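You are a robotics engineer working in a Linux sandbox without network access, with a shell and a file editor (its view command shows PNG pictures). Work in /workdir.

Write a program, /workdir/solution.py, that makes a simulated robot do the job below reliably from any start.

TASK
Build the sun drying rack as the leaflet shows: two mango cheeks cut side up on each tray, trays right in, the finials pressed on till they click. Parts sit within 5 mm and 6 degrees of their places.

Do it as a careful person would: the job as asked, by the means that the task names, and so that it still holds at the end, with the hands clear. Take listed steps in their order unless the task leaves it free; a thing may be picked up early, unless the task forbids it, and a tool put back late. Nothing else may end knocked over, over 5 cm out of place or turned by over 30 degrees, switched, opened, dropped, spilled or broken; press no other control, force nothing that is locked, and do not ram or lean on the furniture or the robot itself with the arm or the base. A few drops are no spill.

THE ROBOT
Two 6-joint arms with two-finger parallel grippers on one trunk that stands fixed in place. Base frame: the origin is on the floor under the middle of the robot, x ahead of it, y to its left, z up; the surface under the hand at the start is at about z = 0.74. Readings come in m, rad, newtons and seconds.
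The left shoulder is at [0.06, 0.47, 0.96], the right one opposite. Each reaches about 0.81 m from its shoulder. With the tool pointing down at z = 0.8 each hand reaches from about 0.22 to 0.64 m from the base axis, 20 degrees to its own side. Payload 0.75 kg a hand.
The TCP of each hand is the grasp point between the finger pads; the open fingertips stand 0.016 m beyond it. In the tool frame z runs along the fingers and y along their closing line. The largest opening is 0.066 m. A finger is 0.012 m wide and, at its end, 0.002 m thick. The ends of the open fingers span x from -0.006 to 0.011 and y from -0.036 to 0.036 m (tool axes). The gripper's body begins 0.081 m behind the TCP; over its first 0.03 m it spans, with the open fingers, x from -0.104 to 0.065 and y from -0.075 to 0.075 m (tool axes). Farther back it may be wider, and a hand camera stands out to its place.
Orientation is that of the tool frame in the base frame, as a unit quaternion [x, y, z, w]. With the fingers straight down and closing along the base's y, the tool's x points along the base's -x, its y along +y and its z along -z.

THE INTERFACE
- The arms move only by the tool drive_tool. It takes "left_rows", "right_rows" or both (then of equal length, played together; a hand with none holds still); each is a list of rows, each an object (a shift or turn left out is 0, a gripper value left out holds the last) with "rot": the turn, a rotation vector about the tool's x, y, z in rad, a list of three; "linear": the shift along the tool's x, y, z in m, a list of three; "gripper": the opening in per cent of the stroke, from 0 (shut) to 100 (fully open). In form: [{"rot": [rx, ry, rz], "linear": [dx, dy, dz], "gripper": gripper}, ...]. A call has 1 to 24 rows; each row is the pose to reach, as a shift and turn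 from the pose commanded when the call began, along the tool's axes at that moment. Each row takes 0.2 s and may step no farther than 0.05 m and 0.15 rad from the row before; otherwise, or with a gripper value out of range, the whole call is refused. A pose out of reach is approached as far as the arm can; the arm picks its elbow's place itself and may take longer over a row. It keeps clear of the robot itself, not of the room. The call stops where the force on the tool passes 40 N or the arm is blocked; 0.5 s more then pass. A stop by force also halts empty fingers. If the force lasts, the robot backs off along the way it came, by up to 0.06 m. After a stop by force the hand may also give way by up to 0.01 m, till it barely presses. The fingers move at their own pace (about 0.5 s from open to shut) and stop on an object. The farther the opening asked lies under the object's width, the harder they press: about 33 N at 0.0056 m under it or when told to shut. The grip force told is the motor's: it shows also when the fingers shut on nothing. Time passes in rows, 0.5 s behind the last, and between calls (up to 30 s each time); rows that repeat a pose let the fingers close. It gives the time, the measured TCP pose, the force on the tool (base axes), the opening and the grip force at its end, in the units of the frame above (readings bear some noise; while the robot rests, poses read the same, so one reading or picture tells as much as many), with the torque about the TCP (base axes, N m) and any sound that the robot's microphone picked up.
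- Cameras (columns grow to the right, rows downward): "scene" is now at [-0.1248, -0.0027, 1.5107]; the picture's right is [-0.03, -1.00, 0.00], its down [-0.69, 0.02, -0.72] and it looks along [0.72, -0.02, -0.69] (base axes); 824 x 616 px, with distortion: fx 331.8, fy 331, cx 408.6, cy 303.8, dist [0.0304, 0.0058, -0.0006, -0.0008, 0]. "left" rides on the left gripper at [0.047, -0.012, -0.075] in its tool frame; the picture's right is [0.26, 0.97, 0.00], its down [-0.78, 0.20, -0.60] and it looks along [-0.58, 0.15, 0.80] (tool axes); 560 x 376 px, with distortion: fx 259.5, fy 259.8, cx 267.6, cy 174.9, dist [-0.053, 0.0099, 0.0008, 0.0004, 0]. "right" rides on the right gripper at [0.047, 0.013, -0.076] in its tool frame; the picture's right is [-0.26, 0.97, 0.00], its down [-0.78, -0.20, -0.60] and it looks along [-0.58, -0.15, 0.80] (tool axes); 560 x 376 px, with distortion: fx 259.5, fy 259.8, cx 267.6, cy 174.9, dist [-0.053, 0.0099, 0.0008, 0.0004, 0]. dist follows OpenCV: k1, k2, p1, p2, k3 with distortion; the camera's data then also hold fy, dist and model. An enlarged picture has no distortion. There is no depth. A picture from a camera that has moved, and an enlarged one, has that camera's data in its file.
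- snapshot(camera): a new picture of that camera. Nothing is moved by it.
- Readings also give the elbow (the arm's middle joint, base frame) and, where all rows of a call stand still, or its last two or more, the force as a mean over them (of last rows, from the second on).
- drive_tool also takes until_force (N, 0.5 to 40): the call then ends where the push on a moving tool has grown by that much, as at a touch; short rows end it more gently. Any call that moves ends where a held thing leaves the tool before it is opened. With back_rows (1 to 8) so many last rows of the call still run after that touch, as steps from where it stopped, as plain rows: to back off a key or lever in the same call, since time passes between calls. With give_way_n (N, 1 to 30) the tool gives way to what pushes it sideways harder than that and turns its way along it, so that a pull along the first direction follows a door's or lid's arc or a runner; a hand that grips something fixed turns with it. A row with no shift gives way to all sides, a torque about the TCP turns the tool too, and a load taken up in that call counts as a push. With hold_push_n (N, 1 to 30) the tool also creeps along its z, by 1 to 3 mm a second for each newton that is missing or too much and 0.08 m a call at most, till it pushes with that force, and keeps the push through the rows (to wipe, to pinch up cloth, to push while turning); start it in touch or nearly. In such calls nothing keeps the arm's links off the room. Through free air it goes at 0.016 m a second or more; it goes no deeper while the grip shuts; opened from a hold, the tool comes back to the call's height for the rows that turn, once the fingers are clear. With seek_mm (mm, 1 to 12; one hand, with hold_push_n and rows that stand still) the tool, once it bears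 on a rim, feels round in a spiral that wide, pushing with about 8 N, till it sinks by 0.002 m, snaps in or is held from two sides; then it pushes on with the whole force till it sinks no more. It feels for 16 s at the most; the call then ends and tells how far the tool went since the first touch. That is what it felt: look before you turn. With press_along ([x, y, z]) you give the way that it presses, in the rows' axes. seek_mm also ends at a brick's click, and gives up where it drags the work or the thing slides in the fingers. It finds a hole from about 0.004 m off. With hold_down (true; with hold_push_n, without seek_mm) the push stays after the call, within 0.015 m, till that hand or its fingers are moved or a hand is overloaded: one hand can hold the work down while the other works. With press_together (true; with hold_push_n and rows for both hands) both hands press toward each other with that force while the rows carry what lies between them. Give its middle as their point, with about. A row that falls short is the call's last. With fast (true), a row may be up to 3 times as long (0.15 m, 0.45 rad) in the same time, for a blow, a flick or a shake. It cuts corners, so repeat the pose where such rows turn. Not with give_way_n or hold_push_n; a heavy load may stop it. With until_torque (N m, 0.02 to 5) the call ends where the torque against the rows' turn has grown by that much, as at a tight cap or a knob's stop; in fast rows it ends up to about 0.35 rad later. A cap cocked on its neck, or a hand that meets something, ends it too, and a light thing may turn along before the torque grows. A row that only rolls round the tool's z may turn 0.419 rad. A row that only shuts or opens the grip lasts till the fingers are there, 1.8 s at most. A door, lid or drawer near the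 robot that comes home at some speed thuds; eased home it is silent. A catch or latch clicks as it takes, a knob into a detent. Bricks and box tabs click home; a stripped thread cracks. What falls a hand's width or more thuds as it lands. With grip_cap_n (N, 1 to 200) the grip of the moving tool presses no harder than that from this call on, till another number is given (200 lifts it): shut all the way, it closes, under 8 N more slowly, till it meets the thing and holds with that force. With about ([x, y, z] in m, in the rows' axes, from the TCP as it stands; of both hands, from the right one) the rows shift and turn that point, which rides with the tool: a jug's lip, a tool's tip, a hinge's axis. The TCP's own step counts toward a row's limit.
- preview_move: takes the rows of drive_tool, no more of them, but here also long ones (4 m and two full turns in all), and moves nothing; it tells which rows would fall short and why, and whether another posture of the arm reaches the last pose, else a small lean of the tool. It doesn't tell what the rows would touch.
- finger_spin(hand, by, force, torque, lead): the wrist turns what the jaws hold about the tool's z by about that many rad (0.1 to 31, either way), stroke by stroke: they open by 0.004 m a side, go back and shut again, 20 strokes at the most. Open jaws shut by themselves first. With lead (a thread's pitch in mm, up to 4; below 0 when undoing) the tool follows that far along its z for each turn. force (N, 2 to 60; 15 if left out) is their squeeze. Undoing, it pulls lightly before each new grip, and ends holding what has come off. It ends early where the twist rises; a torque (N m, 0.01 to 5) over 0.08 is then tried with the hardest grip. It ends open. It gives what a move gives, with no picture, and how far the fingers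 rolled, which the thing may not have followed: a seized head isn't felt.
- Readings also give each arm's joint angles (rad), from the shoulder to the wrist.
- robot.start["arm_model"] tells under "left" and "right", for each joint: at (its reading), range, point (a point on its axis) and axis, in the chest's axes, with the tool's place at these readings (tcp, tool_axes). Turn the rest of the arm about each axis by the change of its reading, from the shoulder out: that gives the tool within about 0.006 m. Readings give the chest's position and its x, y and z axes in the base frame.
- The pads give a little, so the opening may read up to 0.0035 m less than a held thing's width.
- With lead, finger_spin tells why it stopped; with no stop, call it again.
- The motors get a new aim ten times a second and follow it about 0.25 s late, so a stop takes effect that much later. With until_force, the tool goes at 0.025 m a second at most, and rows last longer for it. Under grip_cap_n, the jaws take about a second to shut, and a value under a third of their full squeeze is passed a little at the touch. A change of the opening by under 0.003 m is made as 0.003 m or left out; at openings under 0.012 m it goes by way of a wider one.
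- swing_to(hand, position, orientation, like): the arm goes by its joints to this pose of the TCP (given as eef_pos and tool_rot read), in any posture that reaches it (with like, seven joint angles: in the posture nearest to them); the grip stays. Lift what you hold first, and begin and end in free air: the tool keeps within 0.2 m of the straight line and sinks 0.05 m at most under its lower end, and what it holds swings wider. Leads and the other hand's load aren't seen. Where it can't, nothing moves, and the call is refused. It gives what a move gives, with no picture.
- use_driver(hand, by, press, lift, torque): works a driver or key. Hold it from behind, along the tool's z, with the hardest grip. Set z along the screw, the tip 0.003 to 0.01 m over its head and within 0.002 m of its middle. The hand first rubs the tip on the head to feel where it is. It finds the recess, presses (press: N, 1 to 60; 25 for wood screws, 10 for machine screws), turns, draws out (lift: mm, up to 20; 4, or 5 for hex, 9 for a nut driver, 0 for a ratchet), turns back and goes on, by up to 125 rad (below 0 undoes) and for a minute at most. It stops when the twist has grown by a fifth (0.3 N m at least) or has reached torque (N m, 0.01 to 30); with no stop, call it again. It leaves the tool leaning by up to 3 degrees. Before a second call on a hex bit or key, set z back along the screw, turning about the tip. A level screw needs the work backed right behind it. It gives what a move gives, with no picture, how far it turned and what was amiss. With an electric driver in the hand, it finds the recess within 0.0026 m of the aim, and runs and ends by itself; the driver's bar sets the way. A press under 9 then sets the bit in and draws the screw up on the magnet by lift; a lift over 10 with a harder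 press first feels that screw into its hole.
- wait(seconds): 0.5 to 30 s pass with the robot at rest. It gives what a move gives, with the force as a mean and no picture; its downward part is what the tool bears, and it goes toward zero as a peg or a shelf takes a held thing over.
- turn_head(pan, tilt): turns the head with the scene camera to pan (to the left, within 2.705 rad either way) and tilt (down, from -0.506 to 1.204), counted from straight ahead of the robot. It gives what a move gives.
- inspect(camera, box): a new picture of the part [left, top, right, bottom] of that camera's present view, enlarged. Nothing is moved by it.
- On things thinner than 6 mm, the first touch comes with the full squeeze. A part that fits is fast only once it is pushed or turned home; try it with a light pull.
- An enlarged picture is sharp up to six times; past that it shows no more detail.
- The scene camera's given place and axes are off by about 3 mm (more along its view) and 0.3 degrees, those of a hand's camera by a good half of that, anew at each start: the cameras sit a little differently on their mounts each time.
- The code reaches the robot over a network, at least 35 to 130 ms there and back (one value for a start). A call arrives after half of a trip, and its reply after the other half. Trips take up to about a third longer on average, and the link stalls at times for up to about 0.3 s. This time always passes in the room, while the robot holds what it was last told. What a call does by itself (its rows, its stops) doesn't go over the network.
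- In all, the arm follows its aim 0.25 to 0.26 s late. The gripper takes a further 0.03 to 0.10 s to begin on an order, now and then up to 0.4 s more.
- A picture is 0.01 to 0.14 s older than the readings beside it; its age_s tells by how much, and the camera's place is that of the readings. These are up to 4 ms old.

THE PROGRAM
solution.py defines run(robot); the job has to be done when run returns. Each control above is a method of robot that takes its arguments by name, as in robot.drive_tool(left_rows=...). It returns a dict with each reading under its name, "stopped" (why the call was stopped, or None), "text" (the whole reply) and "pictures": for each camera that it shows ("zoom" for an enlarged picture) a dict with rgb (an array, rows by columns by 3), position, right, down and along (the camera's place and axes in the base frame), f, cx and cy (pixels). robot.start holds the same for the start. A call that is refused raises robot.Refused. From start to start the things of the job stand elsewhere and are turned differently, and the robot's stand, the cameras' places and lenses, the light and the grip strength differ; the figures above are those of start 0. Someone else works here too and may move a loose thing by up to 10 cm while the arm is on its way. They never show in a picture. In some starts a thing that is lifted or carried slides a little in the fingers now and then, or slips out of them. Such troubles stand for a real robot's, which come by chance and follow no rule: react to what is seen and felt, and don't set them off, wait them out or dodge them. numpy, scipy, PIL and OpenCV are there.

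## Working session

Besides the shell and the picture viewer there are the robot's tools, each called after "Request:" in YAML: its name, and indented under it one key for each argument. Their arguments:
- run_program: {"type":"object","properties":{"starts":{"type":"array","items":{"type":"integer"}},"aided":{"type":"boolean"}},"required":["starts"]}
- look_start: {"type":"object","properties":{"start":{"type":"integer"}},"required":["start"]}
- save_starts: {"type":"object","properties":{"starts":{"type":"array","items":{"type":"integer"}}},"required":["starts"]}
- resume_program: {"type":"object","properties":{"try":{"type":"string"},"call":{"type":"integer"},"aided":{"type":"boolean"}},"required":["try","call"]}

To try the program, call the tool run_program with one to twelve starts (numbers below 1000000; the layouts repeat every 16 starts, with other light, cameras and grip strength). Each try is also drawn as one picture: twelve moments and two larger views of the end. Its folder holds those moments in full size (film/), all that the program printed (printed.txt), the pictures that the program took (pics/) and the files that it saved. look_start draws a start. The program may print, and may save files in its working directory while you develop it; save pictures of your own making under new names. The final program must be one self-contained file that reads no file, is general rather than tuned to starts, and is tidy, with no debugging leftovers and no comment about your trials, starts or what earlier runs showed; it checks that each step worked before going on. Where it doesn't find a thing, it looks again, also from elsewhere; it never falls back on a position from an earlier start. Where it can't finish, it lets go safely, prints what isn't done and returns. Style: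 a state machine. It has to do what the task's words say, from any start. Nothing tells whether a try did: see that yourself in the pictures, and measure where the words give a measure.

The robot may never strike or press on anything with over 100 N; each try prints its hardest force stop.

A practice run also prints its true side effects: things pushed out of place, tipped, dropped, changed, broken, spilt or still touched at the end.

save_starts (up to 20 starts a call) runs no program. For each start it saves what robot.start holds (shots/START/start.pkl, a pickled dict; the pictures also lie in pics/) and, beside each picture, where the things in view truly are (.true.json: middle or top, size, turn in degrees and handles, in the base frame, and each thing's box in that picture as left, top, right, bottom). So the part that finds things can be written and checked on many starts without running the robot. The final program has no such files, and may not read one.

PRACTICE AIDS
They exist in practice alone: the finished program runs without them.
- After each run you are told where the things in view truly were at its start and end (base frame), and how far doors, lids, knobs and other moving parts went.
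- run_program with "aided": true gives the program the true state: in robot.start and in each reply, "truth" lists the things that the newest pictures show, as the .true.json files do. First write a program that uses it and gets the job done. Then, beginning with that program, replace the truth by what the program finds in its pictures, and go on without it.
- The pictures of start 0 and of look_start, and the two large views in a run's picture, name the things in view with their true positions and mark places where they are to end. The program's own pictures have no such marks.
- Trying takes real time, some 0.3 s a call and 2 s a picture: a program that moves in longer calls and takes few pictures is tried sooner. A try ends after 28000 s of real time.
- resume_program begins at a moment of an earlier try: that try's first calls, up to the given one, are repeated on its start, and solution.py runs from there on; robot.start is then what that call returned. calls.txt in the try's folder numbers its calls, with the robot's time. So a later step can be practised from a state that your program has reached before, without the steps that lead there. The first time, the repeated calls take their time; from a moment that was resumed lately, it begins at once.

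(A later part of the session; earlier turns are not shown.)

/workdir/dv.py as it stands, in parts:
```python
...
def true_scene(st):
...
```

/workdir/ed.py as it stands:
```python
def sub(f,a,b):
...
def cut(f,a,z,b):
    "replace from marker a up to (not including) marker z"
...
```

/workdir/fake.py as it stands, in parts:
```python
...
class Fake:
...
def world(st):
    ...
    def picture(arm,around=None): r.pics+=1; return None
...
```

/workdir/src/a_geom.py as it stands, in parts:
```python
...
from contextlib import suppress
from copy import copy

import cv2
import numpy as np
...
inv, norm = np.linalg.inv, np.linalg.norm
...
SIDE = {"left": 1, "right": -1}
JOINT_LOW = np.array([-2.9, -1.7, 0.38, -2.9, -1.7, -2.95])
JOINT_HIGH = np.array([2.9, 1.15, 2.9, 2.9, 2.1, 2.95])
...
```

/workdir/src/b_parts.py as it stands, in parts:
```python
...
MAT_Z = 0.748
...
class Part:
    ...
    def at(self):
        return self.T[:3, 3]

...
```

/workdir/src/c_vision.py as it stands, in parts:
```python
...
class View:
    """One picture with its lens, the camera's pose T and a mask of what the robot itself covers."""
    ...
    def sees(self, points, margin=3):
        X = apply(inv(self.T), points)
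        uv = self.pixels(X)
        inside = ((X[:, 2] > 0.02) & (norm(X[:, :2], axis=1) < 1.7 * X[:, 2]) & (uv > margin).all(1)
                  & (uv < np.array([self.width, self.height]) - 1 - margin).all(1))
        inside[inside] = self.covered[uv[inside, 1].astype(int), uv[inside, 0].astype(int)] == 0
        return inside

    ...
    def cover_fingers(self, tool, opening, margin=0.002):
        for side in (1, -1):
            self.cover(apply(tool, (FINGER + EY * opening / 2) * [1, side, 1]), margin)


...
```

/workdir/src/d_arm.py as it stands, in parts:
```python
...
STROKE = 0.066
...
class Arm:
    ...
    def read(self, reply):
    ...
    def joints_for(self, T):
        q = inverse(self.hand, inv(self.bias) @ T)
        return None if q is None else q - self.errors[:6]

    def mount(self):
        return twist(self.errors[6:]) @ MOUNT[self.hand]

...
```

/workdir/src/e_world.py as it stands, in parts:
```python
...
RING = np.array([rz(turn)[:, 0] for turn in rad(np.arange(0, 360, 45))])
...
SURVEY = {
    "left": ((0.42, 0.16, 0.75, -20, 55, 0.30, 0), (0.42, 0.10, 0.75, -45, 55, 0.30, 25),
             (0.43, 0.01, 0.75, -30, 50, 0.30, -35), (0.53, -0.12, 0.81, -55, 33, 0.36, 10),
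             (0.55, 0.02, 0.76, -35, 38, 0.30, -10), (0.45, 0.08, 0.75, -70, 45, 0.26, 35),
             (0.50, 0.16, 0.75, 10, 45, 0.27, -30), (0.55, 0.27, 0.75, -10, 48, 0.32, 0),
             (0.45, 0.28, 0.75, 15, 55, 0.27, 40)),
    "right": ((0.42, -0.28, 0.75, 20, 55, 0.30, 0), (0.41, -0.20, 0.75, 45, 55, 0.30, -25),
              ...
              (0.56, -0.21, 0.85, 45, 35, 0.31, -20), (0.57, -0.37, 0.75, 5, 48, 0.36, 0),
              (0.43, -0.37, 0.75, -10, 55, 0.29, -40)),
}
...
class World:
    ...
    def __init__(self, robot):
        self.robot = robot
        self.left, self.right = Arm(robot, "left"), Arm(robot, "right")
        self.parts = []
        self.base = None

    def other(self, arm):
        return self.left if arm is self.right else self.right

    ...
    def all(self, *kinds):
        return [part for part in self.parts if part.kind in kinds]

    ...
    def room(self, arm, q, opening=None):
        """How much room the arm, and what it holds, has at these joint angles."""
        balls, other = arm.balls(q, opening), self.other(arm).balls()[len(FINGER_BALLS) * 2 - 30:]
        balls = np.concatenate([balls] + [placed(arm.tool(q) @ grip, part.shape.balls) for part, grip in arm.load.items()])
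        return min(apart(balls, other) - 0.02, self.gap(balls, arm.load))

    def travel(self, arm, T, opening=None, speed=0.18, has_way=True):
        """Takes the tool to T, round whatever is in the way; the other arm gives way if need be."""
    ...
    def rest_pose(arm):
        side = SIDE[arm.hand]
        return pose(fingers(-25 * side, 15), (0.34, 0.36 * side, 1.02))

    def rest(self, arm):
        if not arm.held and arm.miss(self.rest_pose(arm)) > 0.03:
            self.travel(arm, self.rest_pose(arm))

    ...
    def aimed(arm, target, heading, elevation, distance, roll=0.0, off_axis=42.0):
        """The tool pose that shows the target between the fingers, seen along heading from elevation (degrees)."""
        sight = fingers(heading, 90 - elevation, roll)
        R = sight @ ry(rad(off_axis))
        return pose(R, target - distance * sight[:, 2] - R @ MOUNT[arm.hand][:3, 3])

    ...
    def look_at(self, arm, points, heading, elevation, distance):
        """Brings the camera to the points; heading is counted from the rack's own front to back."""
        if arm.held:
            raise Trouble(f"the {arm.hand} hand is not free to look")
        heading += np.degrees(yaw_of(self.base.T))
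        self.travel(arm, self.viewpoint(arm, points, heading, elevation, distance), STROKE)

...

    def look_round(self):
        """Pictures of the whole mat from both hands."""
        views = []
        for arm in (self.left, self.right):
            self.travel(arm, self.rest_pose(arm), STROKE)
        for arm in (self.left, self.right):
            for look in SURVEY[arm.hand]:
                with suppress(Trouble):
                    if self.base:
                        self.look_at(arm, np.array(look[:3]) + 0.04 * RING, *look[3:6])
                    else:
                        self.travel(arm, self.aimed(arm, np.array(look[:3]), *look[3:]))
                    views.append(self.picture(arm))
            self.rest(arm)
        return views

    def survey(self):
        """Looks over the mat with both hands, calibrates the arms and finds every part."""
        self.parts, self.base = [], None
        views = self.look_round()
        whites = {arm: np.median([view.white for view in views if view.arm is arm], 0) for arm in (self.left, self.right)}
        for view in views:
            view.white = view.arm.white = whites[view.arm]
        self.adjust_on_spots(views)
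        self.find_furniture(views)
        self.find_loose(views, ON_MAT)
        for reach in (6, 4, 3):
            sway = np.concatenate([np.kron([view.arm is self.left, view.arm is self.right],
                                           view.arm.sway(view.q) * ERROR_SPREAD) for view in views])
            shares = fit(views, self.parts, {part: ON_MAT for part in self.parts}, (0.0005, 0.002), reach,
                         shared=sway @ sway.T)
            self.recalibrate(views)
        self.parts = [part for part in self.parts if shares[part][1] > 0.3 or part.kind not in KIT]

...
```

```bash
cd /workdir && cat src/g_build.py src/h_job.py src/z_dev.py src/x5.py
```

```text
# ---------------------------------------------------------------- the leaflet's steps

# Places in the base's frame, and the cheeks' places in a tray's frame.
LADDER_PLACES = [planar(0, 0.065, 0.010), planar(0, -0.065, 0.010, np.pi)]
TRAY_PLACES = [shift(-0.017, 0, 0.038 + 0.046 * level) for level in range(3)]
ROOF_PLACE = shift(z=0.174)
FINIAL_PLACES = [shift(x, y, 0.184) for x in (0.046, -0.046) for y in (-0.065, 0.065)]
LOADING_PLACE = shift(x=-0.167)
CHEEK_PLACES = [shift(0.0165, y, 0.004) for y in (0.027, -0.027)]
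BASE_TOP, PIN_TOP = 0.023, 0.195
# The spread of each kind's pose in its place.
PLAY = {"ladder": np.array([0.0015, 0.0015, 0.003, 0.015, 0.015, 0.01]),
        "tray": np.array([0.004, 0.001, 0.0005, 0.003, 0.003, 0.01]),
        "roof": np.array([0.0015, 0.0015, 0.003, 0.015, 0.015, 0.01]),
        "finial": np.array([0.001, 0.001, 0.003, 0.01, 0.01, 0])}
PRESS_FORCES = (13, 19, 25, 30)


class Builder(Hands):
    """The single steps of the assembly."""

    def __init__(self, robot):
        super().__init__(robot)
        self.clicked = set()

    def find(self, kind, T, *limits):
        """The part of this kind that lies at T, or None."""
        return next((part for part in self.all(kind) if part.is_at(T, *limits)), None)

    def nearest(self, kind, T):
        if not self.loose(kind):
            raise Trouble(f"a {kind} lies where it can't be taken from")
        return min(self.loose(kind), key=lambda part: norm(part.at - T[:3, 3]))

    def hover(self, arm, place, offset, distance, *lines):
        """Brings the held part near its place, and the other camera to sight lines (heading, elevation) on it.

        Returns the points that are worth watching."""
        self.carry(arm, self.base.T @ offset @ place)
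        points = np.r_[corners(arm.held), corners(arm.held, self.base.T @ place)]
        self.watch(arm, points, [(SIDE[arm.hand] * heading, elevation, distance) for heading, elevation in lines])
        return points

    def enter(self, arm, onto, place, mates, points):
        """Lowers the held part past the place where its mates (pegs or holes) meet those of the part onto.

        Where it comes to rest on their chamfers, it is eased towards their middle."""
        middle = shift(*np.mean(mates, 0))
        for _ in range(3):
            self.align(arm, onto, shift(z=0.004) @ place, points, 0.0013, middle, height=0.45)
            self.move_held(arm, onto.T @ shift(z=-0.008) @ place, 0.02, free=False)
            for depth in (0.009, 0.010, 0.011, None):
                self.watch(arm, points)
                log("  entered", mm(inv(onto.T @ place) @ arm.held.T), arm.reply[arm.hand + "_wrist_force"])
                off = apply(inv(onto.T) @ arm.held.T, mates) - apply(place, mates)
                if off[:, 2].max() < -0.0035 and norm(off[:, :2], axis=1).max() < 0.003:
                    return
                if not depth or norm(off[:, :2], axis=1).max() > 0.004:
                    break
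                arm.nudge(onto.T @ shift(*-0.7 * off.mean(0)[:2], -depth) @ place @ inv(arm.grip), free=False)
            self.lift(arm, 0.016)
        raise Trouble(f"the {arm.held.kind} does not go into its place")

    def leave_at(self, arm, place, points):
        """Lets the held part go, and looks with both cameras whether it is in its place."""
        part = arm.held
        self.release(arm, self.base.T @ place, 0.012)
        count, share = self.locate([self.picture(self.other(arm), points), self.picture(arm)], {part: PLAY[part.kind]})
        log("  confirm", self.robot.n, part.kind, count, round(share, 2), mm(inv(self.base.T @ place) @ part.T))
        if share < 0.4 or not part.is_at(self.base.T @ place):
            raise Trouble(f"the {part.kind} is not in its place")

    # -- ladders

    def fetch_ladder(self, ladder, goal):
        """Lifts a ladder. One that has to turn round is stood on the mat half way, between the loosened fingers."""
        plan = self.plan(ladder, goal, GRASPS["pin"] + GRASPS["rung"])
        if plan:
            self.pick(plan.arm, ladder, plan.grasp)
            self.lift(plan.arm, 0.028)
            return plan.arm

        def swings(first, second):
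            same = first.arm is second.arm and first.grasp.T[:3, 1] @ second.grasp.T[:3, 1] > 0.9
            return same and first.arm.line(second.there @ first.grasp.T, second.there @ second.grasp.T)

        first, second = self.stopover(ladder, goal, GRASPS["rung"], swings)
        arm = first.arm
        log("turn via", mm(inv(self.base.T) @ first.there), mm(first.grasp.T), mm(second.grasp.T))
        self.pick(arm, ladder, first.grasp)
        self.lift(arm, 0.028)
        self.lower(arm, first.there)
        arm.load = {}
        arm.set_fingers(arm.width + 0.005)
        ladder.T = planar(*ladder.at[:2], MAT_Z, yaw_of(ladder.T))
        arm.slide(ladder.T @ second.grasp.T, 0.07)
        arm.settle(ladder.T @ second.grasp.T, 0.002)
        self.close_on(arm, ladder, second.grasp)
        self.lift(arm, 0.028)
        return arm

    def stand_ladder(self, place):
        goal = self.base.T @ place
        arm = self.holder() or self.fetch_ladder(self.find("ladder", goal, 0.04, 30) or self.nearest("ladder", goal), goal)
        lines = ((15, 20), (70, 20)) if place[1, 3] * SIDE[arm.hand] < 0 else ((0, 30), (32, 18))
        points = self.hover(arm, place, shift(z=0.024), 0.28, *lines)
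        self.enter(arm, self.base, shift(z=BASE_TOP - place[2, 3]) @ place, [-0.046 * EX, 0.046 * EX], points)
        self.move_held(arm, self.base.T @ shift(z=-0.001) @ place, 0.02, free=False)
        self.leave_at(arm, place, points)

    # -- trays and cheeks

    def in_the_way(self):
        """The small parts that lie on the loading place."""
        area = Part("tray", self.base.T @ LOADING_PLACE)
        found = []
        for part in self.loose("cheek") + self.loose("finial"):
            balls = placed(inv(area.T) @ part.T, part.shape.balls) * [1, 1, 0, 0]
            if area.shape.distance(balls[:, :3], balls[:, 3], 1) < 0.010:
                found.append(part)
        return found, area

    def tray_on(self, place):
        """The tray that lies on these ledges, however far in, or None."""
        offsets = ((tray, apply(inv(self.base.T @ place), tray.at) + 0.05 * EX) for tray in self.all("tray"))
        return next((tray for tray, offset in offsets if np.all(np.abs(offset) < (0.07, 0.02, 0.018))), None)

    def bring_tray(self, tray):
        place = self.base.T @ LOADING_PLACE
        self.set_down(self.fetch(tray, place), place)

    def slide_in(self, tray, place):
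        """Takes the tray by its knob and slides it along the ledges till its front bar meets the posts."""
        if not self.plan(tray, self.base.T @ place):
            self.bring_tray(tray)
        arm = self.fetch(tray, self.base.T @ place)
        points = self.hover(arm, place, shift(-0.127, 0, 0.003), 0.26, (40, 40), (80, 15))
        self.align(arm, self.base, place @ shift(-0.115, 0, 0.003), points, 0.0016, shift(x=0.065))
        for x, z in ((-0.075, 0.003), (-0.012, 0.002), (0, 0.0005), (0.0005, 0)):
            self.move_held(arm, self.base.T @ place @ shift(x, 0, z), 0.04, free=False)
            self.watch(arm, points)
            depth = apply(inv(self.base.T @ place), tray.at)[0]
            log("  in", x, mm(inv(self.base.T @ place) @ tray.T), arm.reply[arm.hand + "_wrist_force"])
            if depth < x - 0.008:
                raise Trouble("the tray sticks")
            if depth > -0.0015:
                break
        self.leave_at(arm, place, points)

    def draw_out(self, tray):
        """Draws the tray out of the rack and sets it on the loading place."""
        place = self.base.T @ LOADING_PLACE
        plan = self.plan(tray, place)
        if not plan:
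            raise Trouble("the tray's knob is out of reach")
        self.check_bare(self.other(plan.arm), tray, place)
        self.pick(plan.arm, tray, plan.grasp)
        tray.origins = [place]
        self.move_held(plan.arm, tray.T @ shift(-0.004, 0, 0.003), 0.03, free=False)
        self.withdraw(plan.arm)
        self.put_down(plan.arm, place)

    def withdraw(self, arm):
        """Takes the hand clear: with a tray that is between the ladders to the front, else upwards."""
        x, y, z = apply(inv(self.base.T), (arm.held or self.base).at)
        if arm.held in self.all("tray") and x > -0.135 and abs(y) < 0.02 and z > BASE_TOP:
            self.move_held(arm, self.base.T @ shift(-0.177, 0, z + 0.001), 0.05, free=False)
        else:
            self.back_off(arm, (0.03, 0), (0.02, 0.015), (0.01, 0.025), free=False)

    def lay_cheek(self, tray, place, cheek):
        self.put_down(self.fetch(cheek, tray.T @ place), tray.T @ place, tray)

    # -- roof and finials

    def ladder_at(self, side):
        """The ladder on the left (side > 0) or on the right, and the base's frame counted from it."""
        place = LADDER_PLACES[int(side < 0)]
        return self.find("ladder", self.base.T @ place), inv(place)

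    def lay_roof(self):
        """The ladders may lean, so the roof is tipped and threaded onto the pins of one, then of the other."""
        arm = self.fetch(self.all("roof")[0], self.base.T @ ROOF_PLACE)
        first = SIDE[arm.hand]
        points = self.hover(arm, ROOF_PLACE, shift(z=0.036), 0.25, (65, 30))
        for side in (first, -first):
            ladder, frame = self.ladder_at(side)
            tipped = shift(0, 0.065 * side, PIN_TOP) @ pose(rx(rad(5) * -first)) @ shift(y=-0.065 * side)
            self.enter(arm, ladder, frame @ tipped, [(x, 0.065 * side, 0) for x in (-0.046, 0.046)], points)
        self.move_held(arm, self.base.T @ shift(z=0.008) @ ROOF_PLACE, 0.02, free=False)
        self.move_held(arm, self.base.T @ ROOF_PLACE, 0.02, free=False)
        self.leave_at(arm, ROOF_PLACE, points)

    def finial_on(self, place):
        return self.find("finial", self.base.T @ shift(z=0.003) @ place, 0.008, 25)

    def set_finial(self, place):
        """Sets a finial on the pin, where it rests just short of its seat."""
        side = np.sign(place[1, 3])
        spare = [part for part in self.all("finial") if part not in map(self.finial_on, FINIAL_PLACES)]
        finial = max(spare, key=lambda part: part.at[2] + 0.1 * side * part.at[1])
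        arm = self.fetch(finial, self.base.T @ place)
        points = self.hover(arm, place, shift(z=0.023), 0.20, (75, 20))
        ladder, frame = self.ladder_at(side)
        self.enter(arm, ladder, frame @ shift(z=PIN_TOP - place[2, 3]) @ place, [0 * EZ], points)
        if arm.snapped:
            self.clicked.add(finial)
        self.leave_at(arm, place, points)

    def press_finial(self, finial):
        """Presses on the middle of the finial's top with the tip of the shut fingers, harder and harder till it clicks."""
        plans = self.options(finial, finial.T, GRASPS["finial top"])
        if not plans:
            raise Trouble("the top of the finial is out of reach")
        arm, grasp = plans[0].arm, plans[0].grasp
        self.make_way(arm, finial.T @ grasp.T)
        self.travel(arm, shift(z=0.018) @ finial.T @ grasp.T, 0)
        self.recheck(finial, self.picture(arm))
        T, arm.snapped = finial.T @ grasp.T, False
        log("press", arm.hand, mm(inv(self.base.T) @ T))
        arm.slide(shift(z=0.007) @ T, 0.04)
        arm.settle(shift(z=0.007) @ T, 0.0015)
        arm.slide(T, 0.02, free=False)
        with suppress(Trouble):
            for force in PRESS_FORCES:
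                if not arm.snapped:
                    arm.press(finial.at, force)
                    log("  pressed", force, arm.snapped, mm(inv(T) @ arm.tool()), arm.reply[arm.hand + "_wrist_force"])
        if not arm.snapped:
            raise Trouble("the finial did not click")
        self.clicked.add(finial)
        self.back_off(arm, (0.02, 0.005), (0.012, 0.02))

    def check_rack(self):
        """Looks at the rack from both sides and measures anew how it stands and how far in its trays are."""
        points = np.r_[corners(self.base), corners(self.base, shift(z=0.18) @ self.base.T)]
        views = []
        for arm in (self.left, self.right):
            with suppress(Trouble):
                self.rest(self.other(arm))
                views += self.views_of(arm, points, [(-SIDE[arm.hand] * heading, 28, 0.36) for heading in (15, 55)])
        if not views:
            raise Trouble("the rack can't be looked at")
        self.locate(views, {self.base: AT_REST})
        parts = self.racked("ladder", "tray", "roof", "finial")
        shares = fit(views, self.parts, {part: PLAY[part.kind] for part in parts}, (0.0003, 0.001), borne=self.borne)
        log("  rack", self.robot.n, mm(inv(self.all("mat")[0].T) @ self.base.T), [(p.kind, shares[p][0], round(float(shares[p][1]), 2), mm(inv(self.base.T) @ p.T)) for p in parts])
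        gone = [part for part in parts if shares[part][0] > 25 and shares[part][1] < 0.3]
        if gone:
            raise Trouble(f"a {gone[0].kind} is no longer in the rack", *gone, *(r for part in gone for r in self.riders(part)))


# ---------------------------------------------------------------- the state machine

MOST_STEPS, MOST_TROUBLES_IN_A_ROW = 130, 7


class Job(Builder):
    """Each state is a method that does and checks one step; the next one follows from what the cameras last showed."""

    def __init__(self, robot):
        super().__init__(robot)
        self.trouble, self.lost = None, []
        self.fitted = set()
        self.rack_in_doubt, self.rack_checked = False, False

    def next_state(self):
        """The method to run and its arguments, or None when the rack is finished."""
        if self.trouble:
            return self.recover,
        if not self.base:
            return self.survey,
        if self.rack_in_doubt:
            return self.check_rack,
        if self.holder() and self.holder().held.kind != "ladder":
            return self.put_back, self.holder()
        if self.missing():
            return self.search,
        for place in LADDER_PLACES:
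            if not self.find("ladder", self.base.T @ place):
                return self.stand_ladder, place
        for level, place in enumerate(TRAY_PLACES):
            if not self.tray_done(place):
                return self.tray_state(level, place)
        if not self.find("roof", self.base.T @ ROOF_PLACE):
            return self.lay_roof,
        for place in FINIAL_PLACES:
            if not self.finial_on(place):
                return self.set_finial, place
            if self.finial_on(place) not in self.clicked:
                return self.press_finial, self.finial_on(place)
        return None if self.rack_checked else (self.check_rack,)

    def tray_state(self, level, place):
        """A tray is fitted first, then drawn out to where the fingers have room for its cheeks, and slid in again."""
        blocking, area = self.in_the_way()
        if blocking:
            return self.move_aside, blocking, [area]
        if self.tray_on(place):
            self.fitted.add(level)
            return self.draw_out, self.tray_on(place)
        tray = self.nearest("tray", area.T)
        if level not in self.fitted or not self.empty_places(tray):
            return self.slide_in, tray, place
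        if not tray.is_at(area.T, 0.012, 8):
            return self.bring_tray, tray
        astray = [cheek for cheek in self.riders(tray) if not any(cheek.is_at(T) for T in tray.T @ CHEEK_PLACES)]
        empty = self.empty_places(tray)
        if len(astray) > 1 or astray and not empty:
            return self.move_aside, astray, [area]
        cheek = astray[0] if astray else self.nearest("cheek", tray.T @ empty[0])
        return self.lay_cheek, tray, min(empty, key=lambda place: norm(apply(tray.T, place[:3, 3]) - cheek.at)), cheek

    def empty_places(self, tray):
        return [place for place in CHEEK_PLACES if not self.find("cheek", tray.T @ place)]

    def tray_done(self, place):
        tray = self.find("tray", self.base.T @ place)
        return tray and not self.empty_places(tray)

    def search(self):
        lost, self.lost = self.lost, []
        self.look_again(lost)
        if self.missing():
            raise Trouble(f"a {self.missing()[0]} was not found")

    def recover(self):
        """Takes the hands clear of what they may touch, and forgets the parts that are lost."""
        for arm in (self.left, self.right):
            if self.base and np.all(np.abs(apply(inv(self.base.T), arm.tool()[:3, 3])) < (0.13, 0.12, 0.25)):
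                self.rack_in_doubt = True
            if arm.held or self.gap(arm.balls()) < 0.02:
                with suppress(Trouble):
                    self.withdraw(arm)
        self.lost += self.trouble.lost
        self.parts = [part for part in self.parts if part not in self.lost]

    def undone(self):
        if not self.base:
            return ["the whole rack"]
        steps = [("a ladder", self.find("ladder", self.base.T @ place)) for place in LADDER_PLACES]
        steps += [(f"tray {level + 1} with its cheeks", self.tray_done(place)) for level, place in enumerate(TRAY_PLACES)]
        steps += [("the roof", self.find("roof", self.base.T @ ROOF_PLACE))]
        steps += [("a finial", self.finial_on(place) in self.clicked) for place in FINIAL_PLACES]
        return [name for name, done in steps if not done]

    def finish(self):
        """Lets go of whatever is still held, takes the hands away and says what is not done."""
        for arm in 2 * (self.left, self.right):
            with suppress(Trouble):
                if arm.held:
                    self.put_back(arm)
                self.rest(arm)
        print("Not done: " + ", ".join(self.undone()) if self.undone() else "The rack is built.")

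    def run(self):
        troubles = 0
        for _ in range(MOST_STEPS):
            action = None
            try:
                action, *arguments = self.next_state() or (None,)
                if not action or troubles > MOST_TROUBLES_IN_A_ROW and action != self.recover:
                    break
                checkpoint(self, action.__name__)
                action(*arguments)
                self.trouble = None
                troubles *= action in (self.recover, self.search, self.check_rack, self.put_back)
            except Trouble as trouble:
                log("TROUBLE", self.robot.n, trouble); print("trouble", self.robot.n, getattr(action, "__name__", ""), str(trouble)[:90])
                self.trouble, troubles = trouble, troubles + 1
            self.rack_checked = action == self.check_rack
            self.rack_in_doubt &= not self.rack_checked
        self.finish()
# ---- development only
import pickle, time, zlib, base64, io, traceback
LOG, VIEWS, T0 = open("log.txt", "w"), [], time.time()
np.set_printoptions(precision=3, suppress=True, linewidth=200)
def log(*a):
    print(*a, file=LOG, flush=True)
def mm(T):
    v = untwist(T); return f"[{' '.join(f'{x*1e3:.1f}' for x in v[:3])} | {' '.join(f'{x:.1f}' for x in np.degrees(v[3:]))}]"
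class Tap:
    def __init__(s, robot, first=0):
        s.robot, s.start, s.n, s.calls = robot, robot.start, first, []
    def __getattr__(s, name):
        def call(**kw):
            r = getattr(s.robot, name)(**kw); s.n += 1
            s.calls.append((s.n, name, kw, {k: v for k, v in r.items() if k != "pictures"}))
            extra = [x for x in r["text"].split("\n") if not x.startswith(("left_", "right_", "chest", "head", "t:")) and "joints allow" not in x and "stops so far" not in x]
            if extra and name == "drive_tool": log("   #", s.n, r.get("t"), extra)
            return r
        return call
_picture = World.picture
def picture(self, arm, around=None):
    v = _picture(self, arm, around)
    v.entry = dict(n=self.robot.n, hand=arm.hand, q=v.q, T=v.T, model=v.T, white=v.white, scene=None, cover=zlib.compress(v.covered.tobytes()),
                   lens=dict(f=v.focal[0], fy=v.focal[1], cx=v.centre[0] + .5, cy=v.centre[1] + .5, dist=v.distortion))
    VIEWS.append(v.entry); return v
World.picture = picture
_fit = fit
def fit(views, scene, free, *a, **k):
    r = _fit(views, scene, free, *a, **k)
    for v in views: v.entry.update(scene=[(p.kind, p.T.copy()) for p in scene], T=v.T, white=v.white)
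    return r
def dump(tap):
    pickle.dump((VIEWS, tap.calls), open("log.pkl", "wb"))

def checkpoint(w, name):
    robots = [(o, o.robot) for o in (w, w.left, w.right)]
    tap = w.robot
    for o, _ in robots: o.robot = None
    class P(pickle.Pickler):
        def persistent_id(s, o):
            if isinstance(o, Shape): return ("shape", [k for k in SHAPES if SHAPES[k] is o][0])
            if isinstance(o, type) and o.__name__ in globals() and globals()[o.__name__] is o: return ("class", o.__name__)
    b = io.BytesIO(); P(b).dump(w)
    for o, r in robots: o.robot = r
    import resource; log("   rss", resource.getrusage(resource.RUSAGE_SELF).ru_maxrss // 1024) if name == "check_rack" else 0
    open(f"ck_{tap.n:04d}_{name}.pkl", "wb").write(b.getvalue()); log("== checkpoint", tap.n, name, "t", max(w.right.reply["t"], w.left.reply["t"]), round(time.time() - T0))
def restore(robot, data, n):
    class U(pickle.Unpickler):
        def persistent_load(s, k): return SHAPES[k[1]] if k[0] == "shape" else globals()[k[1]]
    w = U(io.BytesIO(zlib.decompress(base64.b64decode(data)))).load(); tap = Tap(robot, n)
    for o in (w, w.left, w.right): o.robot = tap
    return w
RESUME = None
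def run(robot):
    w = restore(robot, *RESUME) if RESUME else Job(Tap(robot)); tap = w.robot
    for k, v in dict(trouble=None, lost=[], clicked=set(), rack_in_doubt=False, rack_checked=False).items(): vars(w).setdefault(k, v)
    for a in (w.left, w.right): vars(a).setdefault("snapped", False); vars(a).setdefault("origins", []); vars(a).setdefault("grasp", GRASPS["finial"][0])
    try:
        w.run()
    except Exception as e:
        print("ended by", repr(e)); log(traceback.format_exc())
    dump(tap)
```

```bash
cd /workdir && cat fake.py && cat dv.py && cat t26.py && cat t21.py && ls shots runs | head -120
```

```text
from dv import *
import collections,traceback,dv
def quiet(*keep): dv.log=lambda *a:print("  ",*a) if a[0].startswith(keep) else None
class Fake:
    def __init__(s,st):
        s.start=pickle.load(open(f'/workdir/shots/{st%16}/start.pkl','rb')); s.T={h:tool_in(s.start,h) for h in SIDE}; s.o={h:.066 for h in SIDE}; s.width=0; s.n=0; s.rows=0; s.pics=0
    def reply(s):
        r=dict(stopped=None,text='',t=0,heard='snap' if getattr(s,'last',0)==10 else '')
        for h in SIDE:
            lo=JOINT_LOW.copy(); JOINT_LOW[2]=.2; q=inverse(h,s.T[h]); JOINT_LOW[:]=lo; m=-SIDE[h]
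            r[h+'_joint angles']=[m*q[0],q[1],0,q[2],m*q[3],q[4],m*q[5]]; r[h+'_eef_pos']=s.T[h][:3,3]; r[h+'_tool_rot']=Rotation.from_matrix(s.T[h][:3,:3]).as_quat()
            r[h+'_opening']=s.o[h]; r[h+'_gripper_force']=0; r[h+'_wrist_force']=[0,0,0]
        return r
    def drive_tool(s,**k):
        s.n+=1
        for h in SIDE:
            rows=k.get(h+'_rows')
            if rows:
                s.rows+=len(rows); s.last=len(rows); s.T[h]=s.T[h]@twist(rows[-1]['linear']+rows[-1]['rot'])
                g=rows[0].get('gripper')
                if g is not None: s.o[h]=g*STROKE/100 if g>0 else s.width
        return s.reply()
USUAL_LAG[:]=0
Arm.expected_lag=lambda s,q:0*q
def world(st):
    r=Fake(st); w=Job(r); w.parts=true_scene(st); w.base=w.parts[0]
    for a in(w.left,w.right): a.white=np.zeros(3); w.travel(a,w.rest_pose(a))
    def picture(arm,around=None): r.pics+=1; return None
    w.check_rack=w.__class__.check_rack=lambda *a:None; del w.check_rack; w.picture=picture; w.locate=lambda views,free=None:(100,.8); w.check_bare=lambda eye,part,T:bare(w,eye,part,T)
    old=w.close_on
    def close_on(arm,part,grasp): r.width=grasp.width-.001; old(arm,part,grasp)
    w.close_on=close_on
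    return w
def gdesc(g):
    z=g.T[:3,2]; return 'az%d lean%d x%s'%(round(np.degrees(np.arctan2(z[1],z[0]))),round(np.degrees(np.arccos(-z[2]))),g.T[:3,0].round(1))
def bare(w,eye,part,T):
    try: w.views_from_home(eye,corners(part,T))
    except Trouble as e: dv.log('bare',e)
def from_ck(path):
    import io
    class U(pickle.Unpickler):
        def persistent_load(s,k): return SHAPES[k[1]] if k[0]=='shape' else globals()[k[1]]
    w=U(open(path,'rb')).load(); r=Fake(0)
    for o in (w,w.left,w.right): o.robot=r
    for a in (w.left,w.right): r.T[a.hand]=a.aim=forward(a.hand,a.q); a.goal=a.q; r.o[a.hand]=a.opening
    w.__class__.check_rack=lambda *a:None; w.picture=lambda *a:None; w.locate=lambda views,free=None:(100,.8); w.check_bare=lambda eye,part,T:bare(w,eye,part,T)
    old=w.close_on
    def close_on(arm,part,grasp): r.width=grasp.width-.001; old(arm,part,grasp)
    w.close_on=close_on
    return w
def topview(w,path='/workdir/pics/a.png',extra=()):
    im=np.full((620,1100,3),255,np.uint8); P=lambda p:np.c_[550-p[:,1]*1000,780-p[:,0]*1000].astype(int)
    for p in list(w.parts)+list(extra):
        for u in P(apply(p.T,p.shape.points)): cv2.circle(im,tuple(map(int,u)),1,(0,0,0) if p in w.parts else (0,0,255),-1)
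    cv2.imwrite(path,im)
import pickle,json,sys,time,glob
for f in ('a_geom','b_parts','c_vision','d_arm','e_world','f_skills','g_build','h_job'): exec(open(f'/workdir/src/{f}.py').read())
np.set_printoptions(precision=3,suppress=True,linewidth=170)
log=print; checkpoint=lambda *a:None
def mm(T):
    v=untwist(T); return np.r_[v[:3]*1e3,np.degrees(v[3:])].round(1)
def campose(p):
    U,_,V=np.linalg.svd(np.c_[p['right'],p['down'],p['along']]); return pose(U@V,p['position'])
def overlay(v,scene,k=2,rot=True,used=None):
    im=cv2.resize(v.rgb,None,fx=k,fy=k,interpolation=cv2.INTER_CUBIC)
    e=Edges(v,used or scene,scene,2)
    hit=(e.merit*(np.abs(e.offsets)<1)).max(1)
    for (a,b),h,c in zip((e.uv+.5)*k-.5,hit,e.crease): cv2.circle(im,(int(a*16),int(b*16)),14,(80,120,255) if c else (0,255,255) if h>.15 else (255,0,255),-1,cv2.LINE_AA,4)
    return np.ascontiguousarray(np.rot90(im,2)) if rot else im
def sheet(ims,cols,path='/workdir/pics/a.png'):
    h=max(i.shape[0] for i in ims); w=max(i.shape[1] for i in ims); S=np.zeros((h*-(-len(ims)//cols),w*cols,3),np.uint8)
    for k,i in enumerate(ims): S[k//cols*h:,k%cols*w:][:i.shape[0],:i.shape[1]]=i
    cv2.imwrite(path,S[...,::-1])
def true_scene(st):
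    th=json.load(open(f'/workdir/shots/{st%16}/pics/000_scene.true.json'))['things']
    a=sorted([t['centre'] for t in th if t['name']=='ladder side'],key=lambda c:-c[1])[0]
    b=(a[0]-.005,a[1]+.140); sc=[Part('base',planar(*b,MAT_Z)),Part('mat',planar(*b,MAT_Z))]
    for y in(.005,-.060): sc+=[Part('ladder',planar(a[0],a[1]+y,.75)),Part('holder',planar(a[0],a[1]+y,MAT_Z))]
    for t in th:
        n=t['name'].split()[-1]
        if n!='side': sc.append(Part(n,planar(*t['centre'][:2],MAT_Z,rad(t['yaw']+90))))
    return sc

import zlib,os
def load_run(d):
    V,C=pickle.load(open(f'/workdir/runs/{d}/log.pkl','rb'))
    F=sorted((f for f in glob.glob(f'/workdir/runs/{d}/pics/*.png') if '/000_' not in f),key=lambda f:int(f.split('/')[-1].split('_')[0]))
    for e,f in zip(V[::-1],F[::-1]): e['file']=f
    return V,C
def load_view(d,e):
    f=e['file']
    v=View(dict(rgb=cv2.imread(f)[...,::-1].copy(),**e['lens']),e['T'],e['white']); v.q=e['q']; v.n=e['n']; v.hand=e['hand']; v.model=e['model']
    v.covered=np.frombuffer(zlib.decompress(e['cover']),np.uint8).reshape(v.covered.shape).copy()
    v.scene=[Part(k,T) for k,T in e['scene'] or []]; return v

def show(d,ns,k=1.5,cols=2,bare=False):
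    V,C=load_run(d); ims=[]
    for e in V:
        if e['n'] in ns:
            v=load_view(d,e); im=overlay(v,v.scene,k) if v.scene and not bare else np.ascontiguousarray(np.rot90(cv2.resize(v.rgb,None,fx=k,fy=k,interpolation=cv2.INTER_CUBIC),2))
            cv2.putText(im,str(e['n']),(5,20),0,.7,(255,255,0),2); ims.append(im)
    sheet(ims,cols)

def edgefit(d,kind,ns=None,reach=3):
    "mean displacement (mm) of each straight edge of a kind over a run's views"
    V,C=load_run(d); rows={}
    for e in V:
        if not e['scene'] or (ns and e['n'] not in ns): continue
        v=load_view(d,e)
        for p in v.scene:
            if p.kind!=kind: continue
            E=Edges(v,[p],v.scene,reach)
            if not len(E.uv): continue
            L=apply(inv(p.T),E.points); sl=E.slope@p.T[:3,:3]
            idx=norm(L[:,None]-p.shape.points[None],axis=2).argmin(1)
            for i,s,o,m in zip(idx,sl,E.offsets[:,0],E.merit[:,0]):
                t=p.shape.tangent[i]; ax=np.abs(t).argmax()
                if abs(t[ax])<.999 or m<.08: continue
                P=(p.shape.points[i]+p.shape.rounding[i]*(p.shape.face1[i]+p.shape.face2[i]))*1000; P[ax]=np.nan
                rows.setdefault(str(P.round(1)),[]).append(np.r_[s/1000,o])
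    for k,r in sorted(rows.items()):
        r=np.array(r)
        if len(r)<25: continue
        w=np.ones(len(r))
        for _ in range(6):
            H=r[:,:3].T@(r[:,:3]*w[:,None])+np.eye(3)*.5; x=np.linalg.solve(H,r[:,:3].T@(r[:,3]*w)); res=r[:,3]-r[:,:3]@x; w=1/(1+(res/.5)**2)
        print(k,len(r),x.round(1),'+-',np.sqrt(np.diag(np.linalg.inv(H))).round(1),'res',np.median(np.abs(res)).round(2))
from dv import *
ims=[]
for f in sorted(glob.glob('runs/028_start20/pics/0[345]*_right.png'))[:9]:
    j=json.load(open(f[:-3]+'json')); rgb=cv2.imread(f)[...,::-1].copy()
    v=View(dict(j,rgb=rgb),campose(j)); c=v.colours()
    flesh=(np.abs(c[...,1])<0.08)&(c[...,2]>0.12)&(c[...,0]>-0.55)
    im=rgb.copy(); 
    for cn in cv2.findContours(cv2.morphologyEx(flesh.astype(np.uint8),cv2.MORPH_OPEN,np.ones((3,3))),cv2.RETR_EXTERNAL,cv2.CHAIN_APPROX_NONE)[0]: cv2.drawContours(im,[cn],0,(255,0,255),1)
    print(f[-13:],v.white.round(2),[(k,p[:2].round(2)) for k,p,_ in spots(v)])
    ims.append(np.ascontiguousarray(np.rot90(im,2)))
sheet(ims,3)
exec(open('fake.py').read())
quiet('TROUBLE')
for st in map(int,sys.argv[1:]):
    w=world(st); t=time.time(); out=[]
    oc,orl=w.close_on,w.release
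    def close_on(arm,part,grasp): out.append(f' {part.kind[0]}{arm.hand[0].upper()}{arm.q[2]:.2f}'); oc(arm,part,grasp)
    def release(arm,T,*a): out.append(f'>{arm.q[2]:.2f}'); orl(arm,T,*a)
    w.close_on,w.release=close_on,release
    try: w.run()
    except Trouble as e: print(e)
    print(st,w.robot.n,round(time.time()-t),''.join(out))
runs:
002_start12
003_start12
004_start12
005_start12
005_start3
005_start8
006_start14
006_start5
007_start5
008_start12
009_start12
009_start5
010_start12
011_start12
012_start12
013_start12
014_start12
015_start12
015_start5
016_start12
016_start5
017_start12
018_start12
019_start12
020_start5
021_start5
022_start5
023_start5
024_start5
025_start5
026_start5
027_start16
027_start17
027_start19
027_start26
028_start17
028_start18
028_start20
028_start21
028_start22
028_start23
028_start24
028_start25
028_start27
028_start28
028_start29
028_start30
029_start17

shots:
0
1
10
11
12
13
14
15
2
3
4
5
6
7
8
9
```

```bash
cd /workdir && cat > t27.py <<'E'
exec(open('fake.py').read())
# coverage of the survey: number of views that show a whole cheek (any yaw) with a margin for the arm's error
w=world(0)
xs=np.arange(.27,.72,.01); ys=np.arange(-.50,.44,.01)
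def cover(looks):
    C=np.zeros((len(xs),len(ys)))
    for arm in (w.left,w.right):
        for look in looks[arm.hand]:
            T=w.aimed(arm,np.array(look[:3]),*look[3:]); q=arm.joints_for(T)
            if q is None: print('unreachable',look); continue
            lens=View(arm.lens,T@arm.mount(),np.zeros(3)); lens.cover_fingers(T,STROKE)
            for i,x in enumerate(xs):
                P=(np.c_[np.full(len(ys),x),ys,np.full(len(ys),MAT_Z+.02)][:,None]+.042*np.r_[RING,RING*.5]).reshape(-1,3)
                d=norm(P-lens.T[:3,3],axis=1)<.5
                C[i]+=(lens.sees(P,8)&d).reshape(len(ys),-1).all(1)
    return C
def draw(C):
    im=cv2.applyColorMap((np.clip(C,0,5)*50).astype(np.uint8),cv2.COLORMAP_VIRIDIS)[::-1,::-1]
    im=cv2.resize(im,None,fx=10,fy=10,interpolation=cv2.INTER_NEAREST)
    for st in range(16):
        for p in true_scene(st):
            c={'cheek':(0,0,255),'finial':(255,255,255),'tray':(255,0,255),'roof':(0,0,0)}.get(p.kind)
            if c: cv2.circle(im,(int((ys[-1]+.005-p.at[1])*1000),int((xs[-1]+.005-p.at[0])*1000)),3,c,-1)
    return im
if __name__=='__main__':
    cv2.imwrite('pics/a.png',draw(cover(SURVEY)))
    for k in ('cheek','finial','tray','roof'):
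        P=np.array([p.at for st in range(16) for p in true_scene(st) if p.kind==k]); print(k,len(P),P.min(0),P.max(0))
E
python3 t27.py
```

```text
cheek 96 [ 0.306 -0.466  0.748] [ 0.497 -0.067  0.748]
finial 64 [ 0.294 -0.009  0.748] [0.514 0.237 0.748]
tray 48 [0.331 0.118 0.748] [0.623 0.333 0.748]
roof 16 [ 0.525 -0.417  0.748] [ 0.662 -0.328  0.748]
```

View /workdir/pics/a.png

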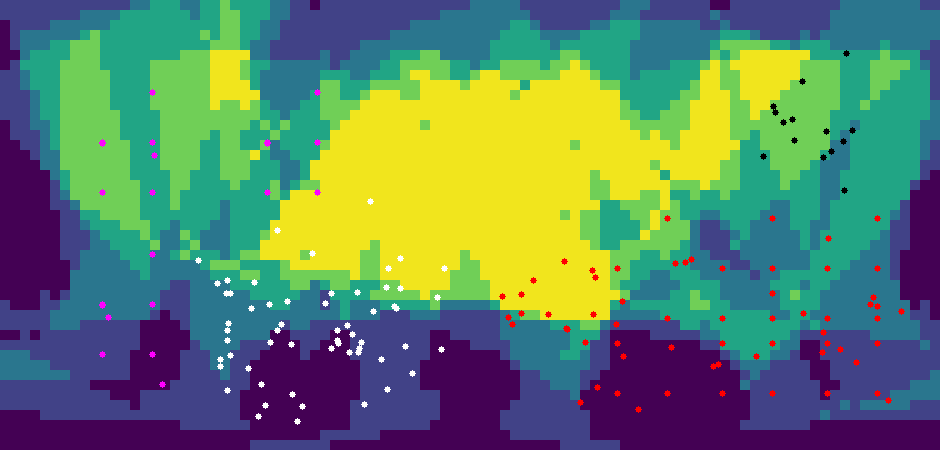

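```bash
cd /workdir && cat > t28.py <<'E'
exec(open('t27.py').read().split("if __name__")[0])
import itertools
xs=np.arange(.27,.72,.015); ys=np.arange(-.50,.44,.015)
W=np.ones((len(xs),len(ys)))*(xs[:,None]<.68)*(ys[None]>-.49)*(ys[None]<.40)*np.where(xs[:,None]<.29,.3,1)
C=cover(SURVEY)
rng=np.random.default_rng(0); cands=[]
while len(cands)<700:
    arm=(w.left,w.right)[rng.integers(2)]; s=SIDE[arm.hand]
    look=(round(rng.uniform(.30,.40),2),round(s*rng.uniform(-.05,.42),2),.75,int(rng.integers(-14,15)*5),int(rng.integers(11,18)*5),round(rng.uniform(.26,.36),2),int(rng.integers(-8,9)*5))
    T=w.aimed(arm,np.array(look[:3]),*look[3:]); q=arm.joints_for(T)
    if q is None or q[2]<.7 or q[4]<.35 or np.any(q>JOINT_HIGH-.15) or np.any(q<JOINT_LOW+.15) or w.room(arm,q,STROKE)<.05 or T[2,3]<.88 or abs(q[3])>1.5 or abs(q[5])>1.8: continue
    cands.append((arm.hand,look,cover({'left':[],'right':[],arm.hand:[look]}),T[:3,3].round(2),q.round(2)))
score=lambda C:(W*np.where(C<1,4,np.where(C<2,1,np.where(C<3,.15,0)))).sum()
print(score(C)); chosen=[]
for k in range(6):
    b=min(cands,key=lambda c:score(C+c[2])); C=C+b[2]; chosen.append(b)
for it in range(3):
  for k in range(6):
    C=C-chosen[k][2]; b=min(cands,key=lambda c:score(C+c[2])); C=C+b[2]; chosen[k]=b
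print(score(C))
for b in chosen: print(b[0],b[1],b[3],b[4])
xs=np.arange(.27,.72,.01); ys=np.arange(-.50,.44,.01)
cv2.imwrite('pics/a.png',draw(cover({h:list(SURVEY[h])+[b[1] for b in chosen if b[0]==h] for h in SIDE})))
E
time python3 t28.py
```

```text
1065.5
66.24
left (0.3, 0.05, 0.75, -50, 70, 0.35, 20) [0.25 0.14 0.99] [-1.13  0.36  1.36  0.14  1.82  0.06]
right (0.31, -0.27, 0.75, 45, 70, 0.34, -35) [ 0.26 -0.35  0.99] [ 0.86 -0.21  2.13 -0.37  1.54 -0.39]
left (0.31, 0.18, 0.75, -50, 65, 0.36, 30) [0.25 0.29 0.99] [-1.01 -0.13  2.    0.31  1.55  0.25]
right (0.31, -0.17, 0.75, 45, 65, 0.35, -25) [ 0.24 -0.27  0.98] [ 1.01 -0.07  1.96 -0.22  1.56 -0.1 ]
left (0.33, 0.27, 0.75, 10, 80, 0.36, 20) [0.27 0.28 1.02] [-0.61  0.11  1.69 -0.2   1.88 -0.47]
right (0.39, -0.29, 0.75, -35, 65, 0.36, 40) [ 0.28 -0.21  0.99] [ 0.71 -0.27  2.18  0.34  0.86  1.75]
real	0m8.433s
user	0m7.712s
sys	0m0.864s
```

View /workdir/pics/a.png

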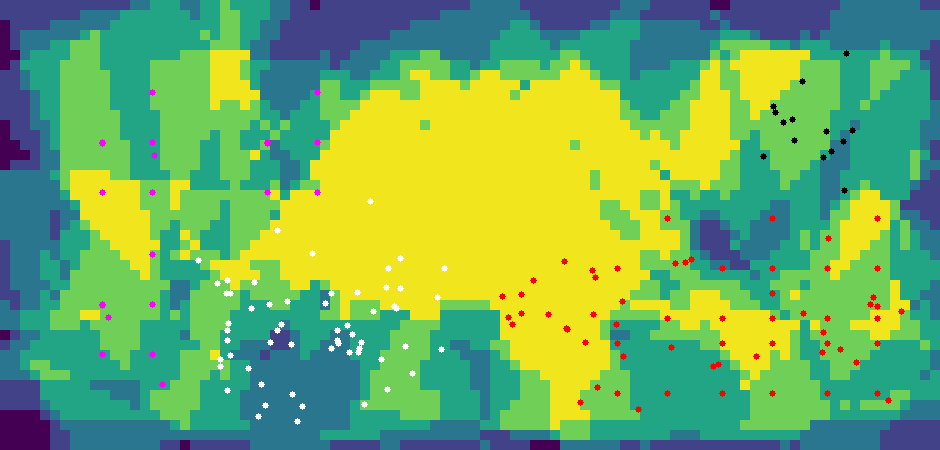

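```bash
cd /workdir && cat ed.py && cat > e1.py <<'E'
from ed import *
sub('e_world','''             (0.45, 0.28, 0.75, 15, 55, 0.27, 40)),''','''             (0.45, 0.28, 0.75, 15, 55, 0.27, 40), (0.33, 0.27, 0.75, 10, 80, 0.36, 20),
             (0.31, 0.18, 0.75, -50, 65, 0.36, 30), (0.30, 0.05, 0.75, -50, 70, 0.35, 20)),''')
sub('e_world','''              (0.43, -0.37, 0.75, -10, 55, 0.29, -40)),''','''              (0.43, -0.37, 0.75, -10, 55, 0.29, -40), (0.39, -0.29, 0.75, -35, 65, 0.36, 40),
              (0.31, -0.27, 0.75, 45, 70, 0.34, -35), (0.31, -0.17, 0.75, 45, 65, 0.35, -25)),''')
sub('e_world','''        self.base = None

    def other''','''        self.base = None
        self.turns = cycle((0, 14, -14))

    def other''')
sub('a_geom','from copy import copy\n','from copy import copy\nfrom itertools import cycle\n')
cut('e_world','    def look_round(self):','    def survey(self):','''    def look_round(self):
        """Pictures of the whole mat from both hands, each time from somewhat different places."""
        views, turn = [], next(self.turns)
        for arm in (self.left, self.right):
            self.travel(arm, self.rest_pose(arm), STROKE)
        for arm in (self.left, self.right):
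            for *target, heading, elevation, distance, roll in SURVEY[arm.hand]:
                with suppress(Trouble):
                    if self.base:
                        self.look_at(arm, target + 0.04 * RING, heading + turn, elevation, distance)
                    else:
                        self.travel(arm, self.aimed(arm, target, heading + turn, elevation, distance, roll))
                    views.append(self.picture(arm))
            self.rest(arm)
        return views

''')
E
python3 e1.py; grep -h "guess" runs/02[78]_start*/log.txt | awk '{k=$2; s=$0; sub(/.*\] [0-9]+ /,"",s); print k, s}' | sort | awk '{printf "%s", ($1==p? " ":"\n"$1" "); $1=""; printf "%s",$0; } {p=k}' | awk '{a[$1]=a[$1] substr($0,length($1)+2)} END{for(k in a) print k, a[k]}' | tr -d '[]' | cut -c1-900
```

```text
def sub(f,a,b):
    f='/workdir/src/'+f.replace('.py','')+'.py'; s=open(f).read(); assert s.count(a)==1,(f,s.count(a),a); open(f,'w').write(s.replace(a,b))
def cut(f,a,z,b):
    "replace from marker a up to (not including) marker z"
    f='/workdir/src/'+f.replace('.py','')+'.py'; s=open(f).read(); assert s.count(a)==1,(f,s.count(a),a); i=s.index(a); j=s.index(z,i+1) if z else len(s); open(f,'w').write(s[:i]+b+s[j:])
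 
finial  0.92 0.92 0.93 0.93 0.95 0.95 0.97 0.97 0.98 0.98 0.98 0.99 0.99 0.99 0.99 0.99 0.99 0.99 0.99 0.99 0.99 1. 1. 1. 1. 1. 1. 1. 1. 1. 1. 1. 1. 1. 1. 1. 1. 1. 1. 1. 1. 1. 1. 1. 1. 1. 1. 1. 1. 1. 1. 1. 1. 1. 1. 1. 1. 1. 1. 1. 1. 1. 1. 1. 1.
base  0.85 0.86 0.87 0.91 0.91 0.91 0.93 0.93 0.94 0.94 0.95 0.96 0.98 0.98 0.9 0.9
cheek  0.25 0.26 0.28 0.33 0.35 0.36 0.42 0.89 0.91 0.91 0.92 0.92 0.92 0.92 0.93 0.93 0.93 0.93 0.93 0.94 0.94 0.94 0.94 0.94 0.95 0.95 0.95 0.95 0.95 0.95 0.95 0.95 0.95 0.95 0.95 0.96 0.96 0.96 0.96 0.96 0.96 0.96 0.96 0.96 0.96 0.96 0.97 0.97 0.97 0.97 0.97 0.97 0.97 0.97 0.98 0.98 0.98 0.98 0.98 0.98 0.98 0.98 0.98 0.98 0.98 0.98 0.98 0.98 0.98 0.99 0.99 0.99 0.99 0.99 0.99 0.99 0.99 0.99 0.99 0.99 0.99 0.99 0.99 0.99 0.99 0.99 0.99 0.99 0.99 0.99 0.99 0.99 0.99 0.99 0.99 0.99 0.99 0.99 0.99 0.9 0.9 1. 1. 1. 1.
roof  0.73 0.75 0.76 0.77 0.79 0.83 0.83 0.85 0.85 0.87 0.88 0.88 0.91 0.92 0.93 0.94
ladder  0. 0. 0. 0. 0. 0. 0. 0. 0. 0. 0.05 0.05 0.08 0.09 0.08 0.13 0.08 0.15 0.09 0.14 0.1 0.12 0.11 0.08 0.11 0.08 0.11 0.09 0.11 0.1  0.12 0.09 0.12 0.16 0.13 0.07 0.13 0.12 0.13 0.16 0.13 0.17 0.14 0.14 0.15 0.14 0.15 0.16 0.16 0.13 0.17 0.16 0.17 0.16 0.19 0.18 0.19 0.18 0.23 0.22 0.24 0.13 0.26 0.25 0.28 0.26 0.3 0.28 0.45 0.48 0.53 0.53 0.54 0.5 0.5 0.7 0.54 0.7 0.61 0.71 0.6  0.72 0.58 0.74 0.56 0.74 0.57 0.74 0.61 0.75 0.62 0.75 0.62 0.75 0.64 0.76 0.59 0.77 0.62 0.78 0.58 0.78 0.62 0.79 0.62 0.79 0.66 0.8 0.58 0.8 0.62 0.8 0.62 0.8 0.67 0.81 0.62 0.81 0.64 0.81 0.65 0.81 0.66 0.81 0.66 0.81 0.69 0.82 0.6  0.82 0.66 0.83 0.64 0.83 0.64 0.85 0.66 0.86 0.71
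tray  0.54 0.85 0.85 0.85 0.87 0.87 0.87 0.88 0.88 0.89 0.91 0.91 0.92 0.92 0.92 0.92 0.92 0.92 0.92 0.92 0.93 0.93 0.93 0.94 0.94 0.94 0.94 0.94 0.94 0.94 0.94 0.94 0.95 0.95 0.95 0.96 0.96 0.96 0.97 0.97 0.97 0.97 0.98 0.98 0.98 0.98 0.99 0.99 0.99 0.9 0.9
```

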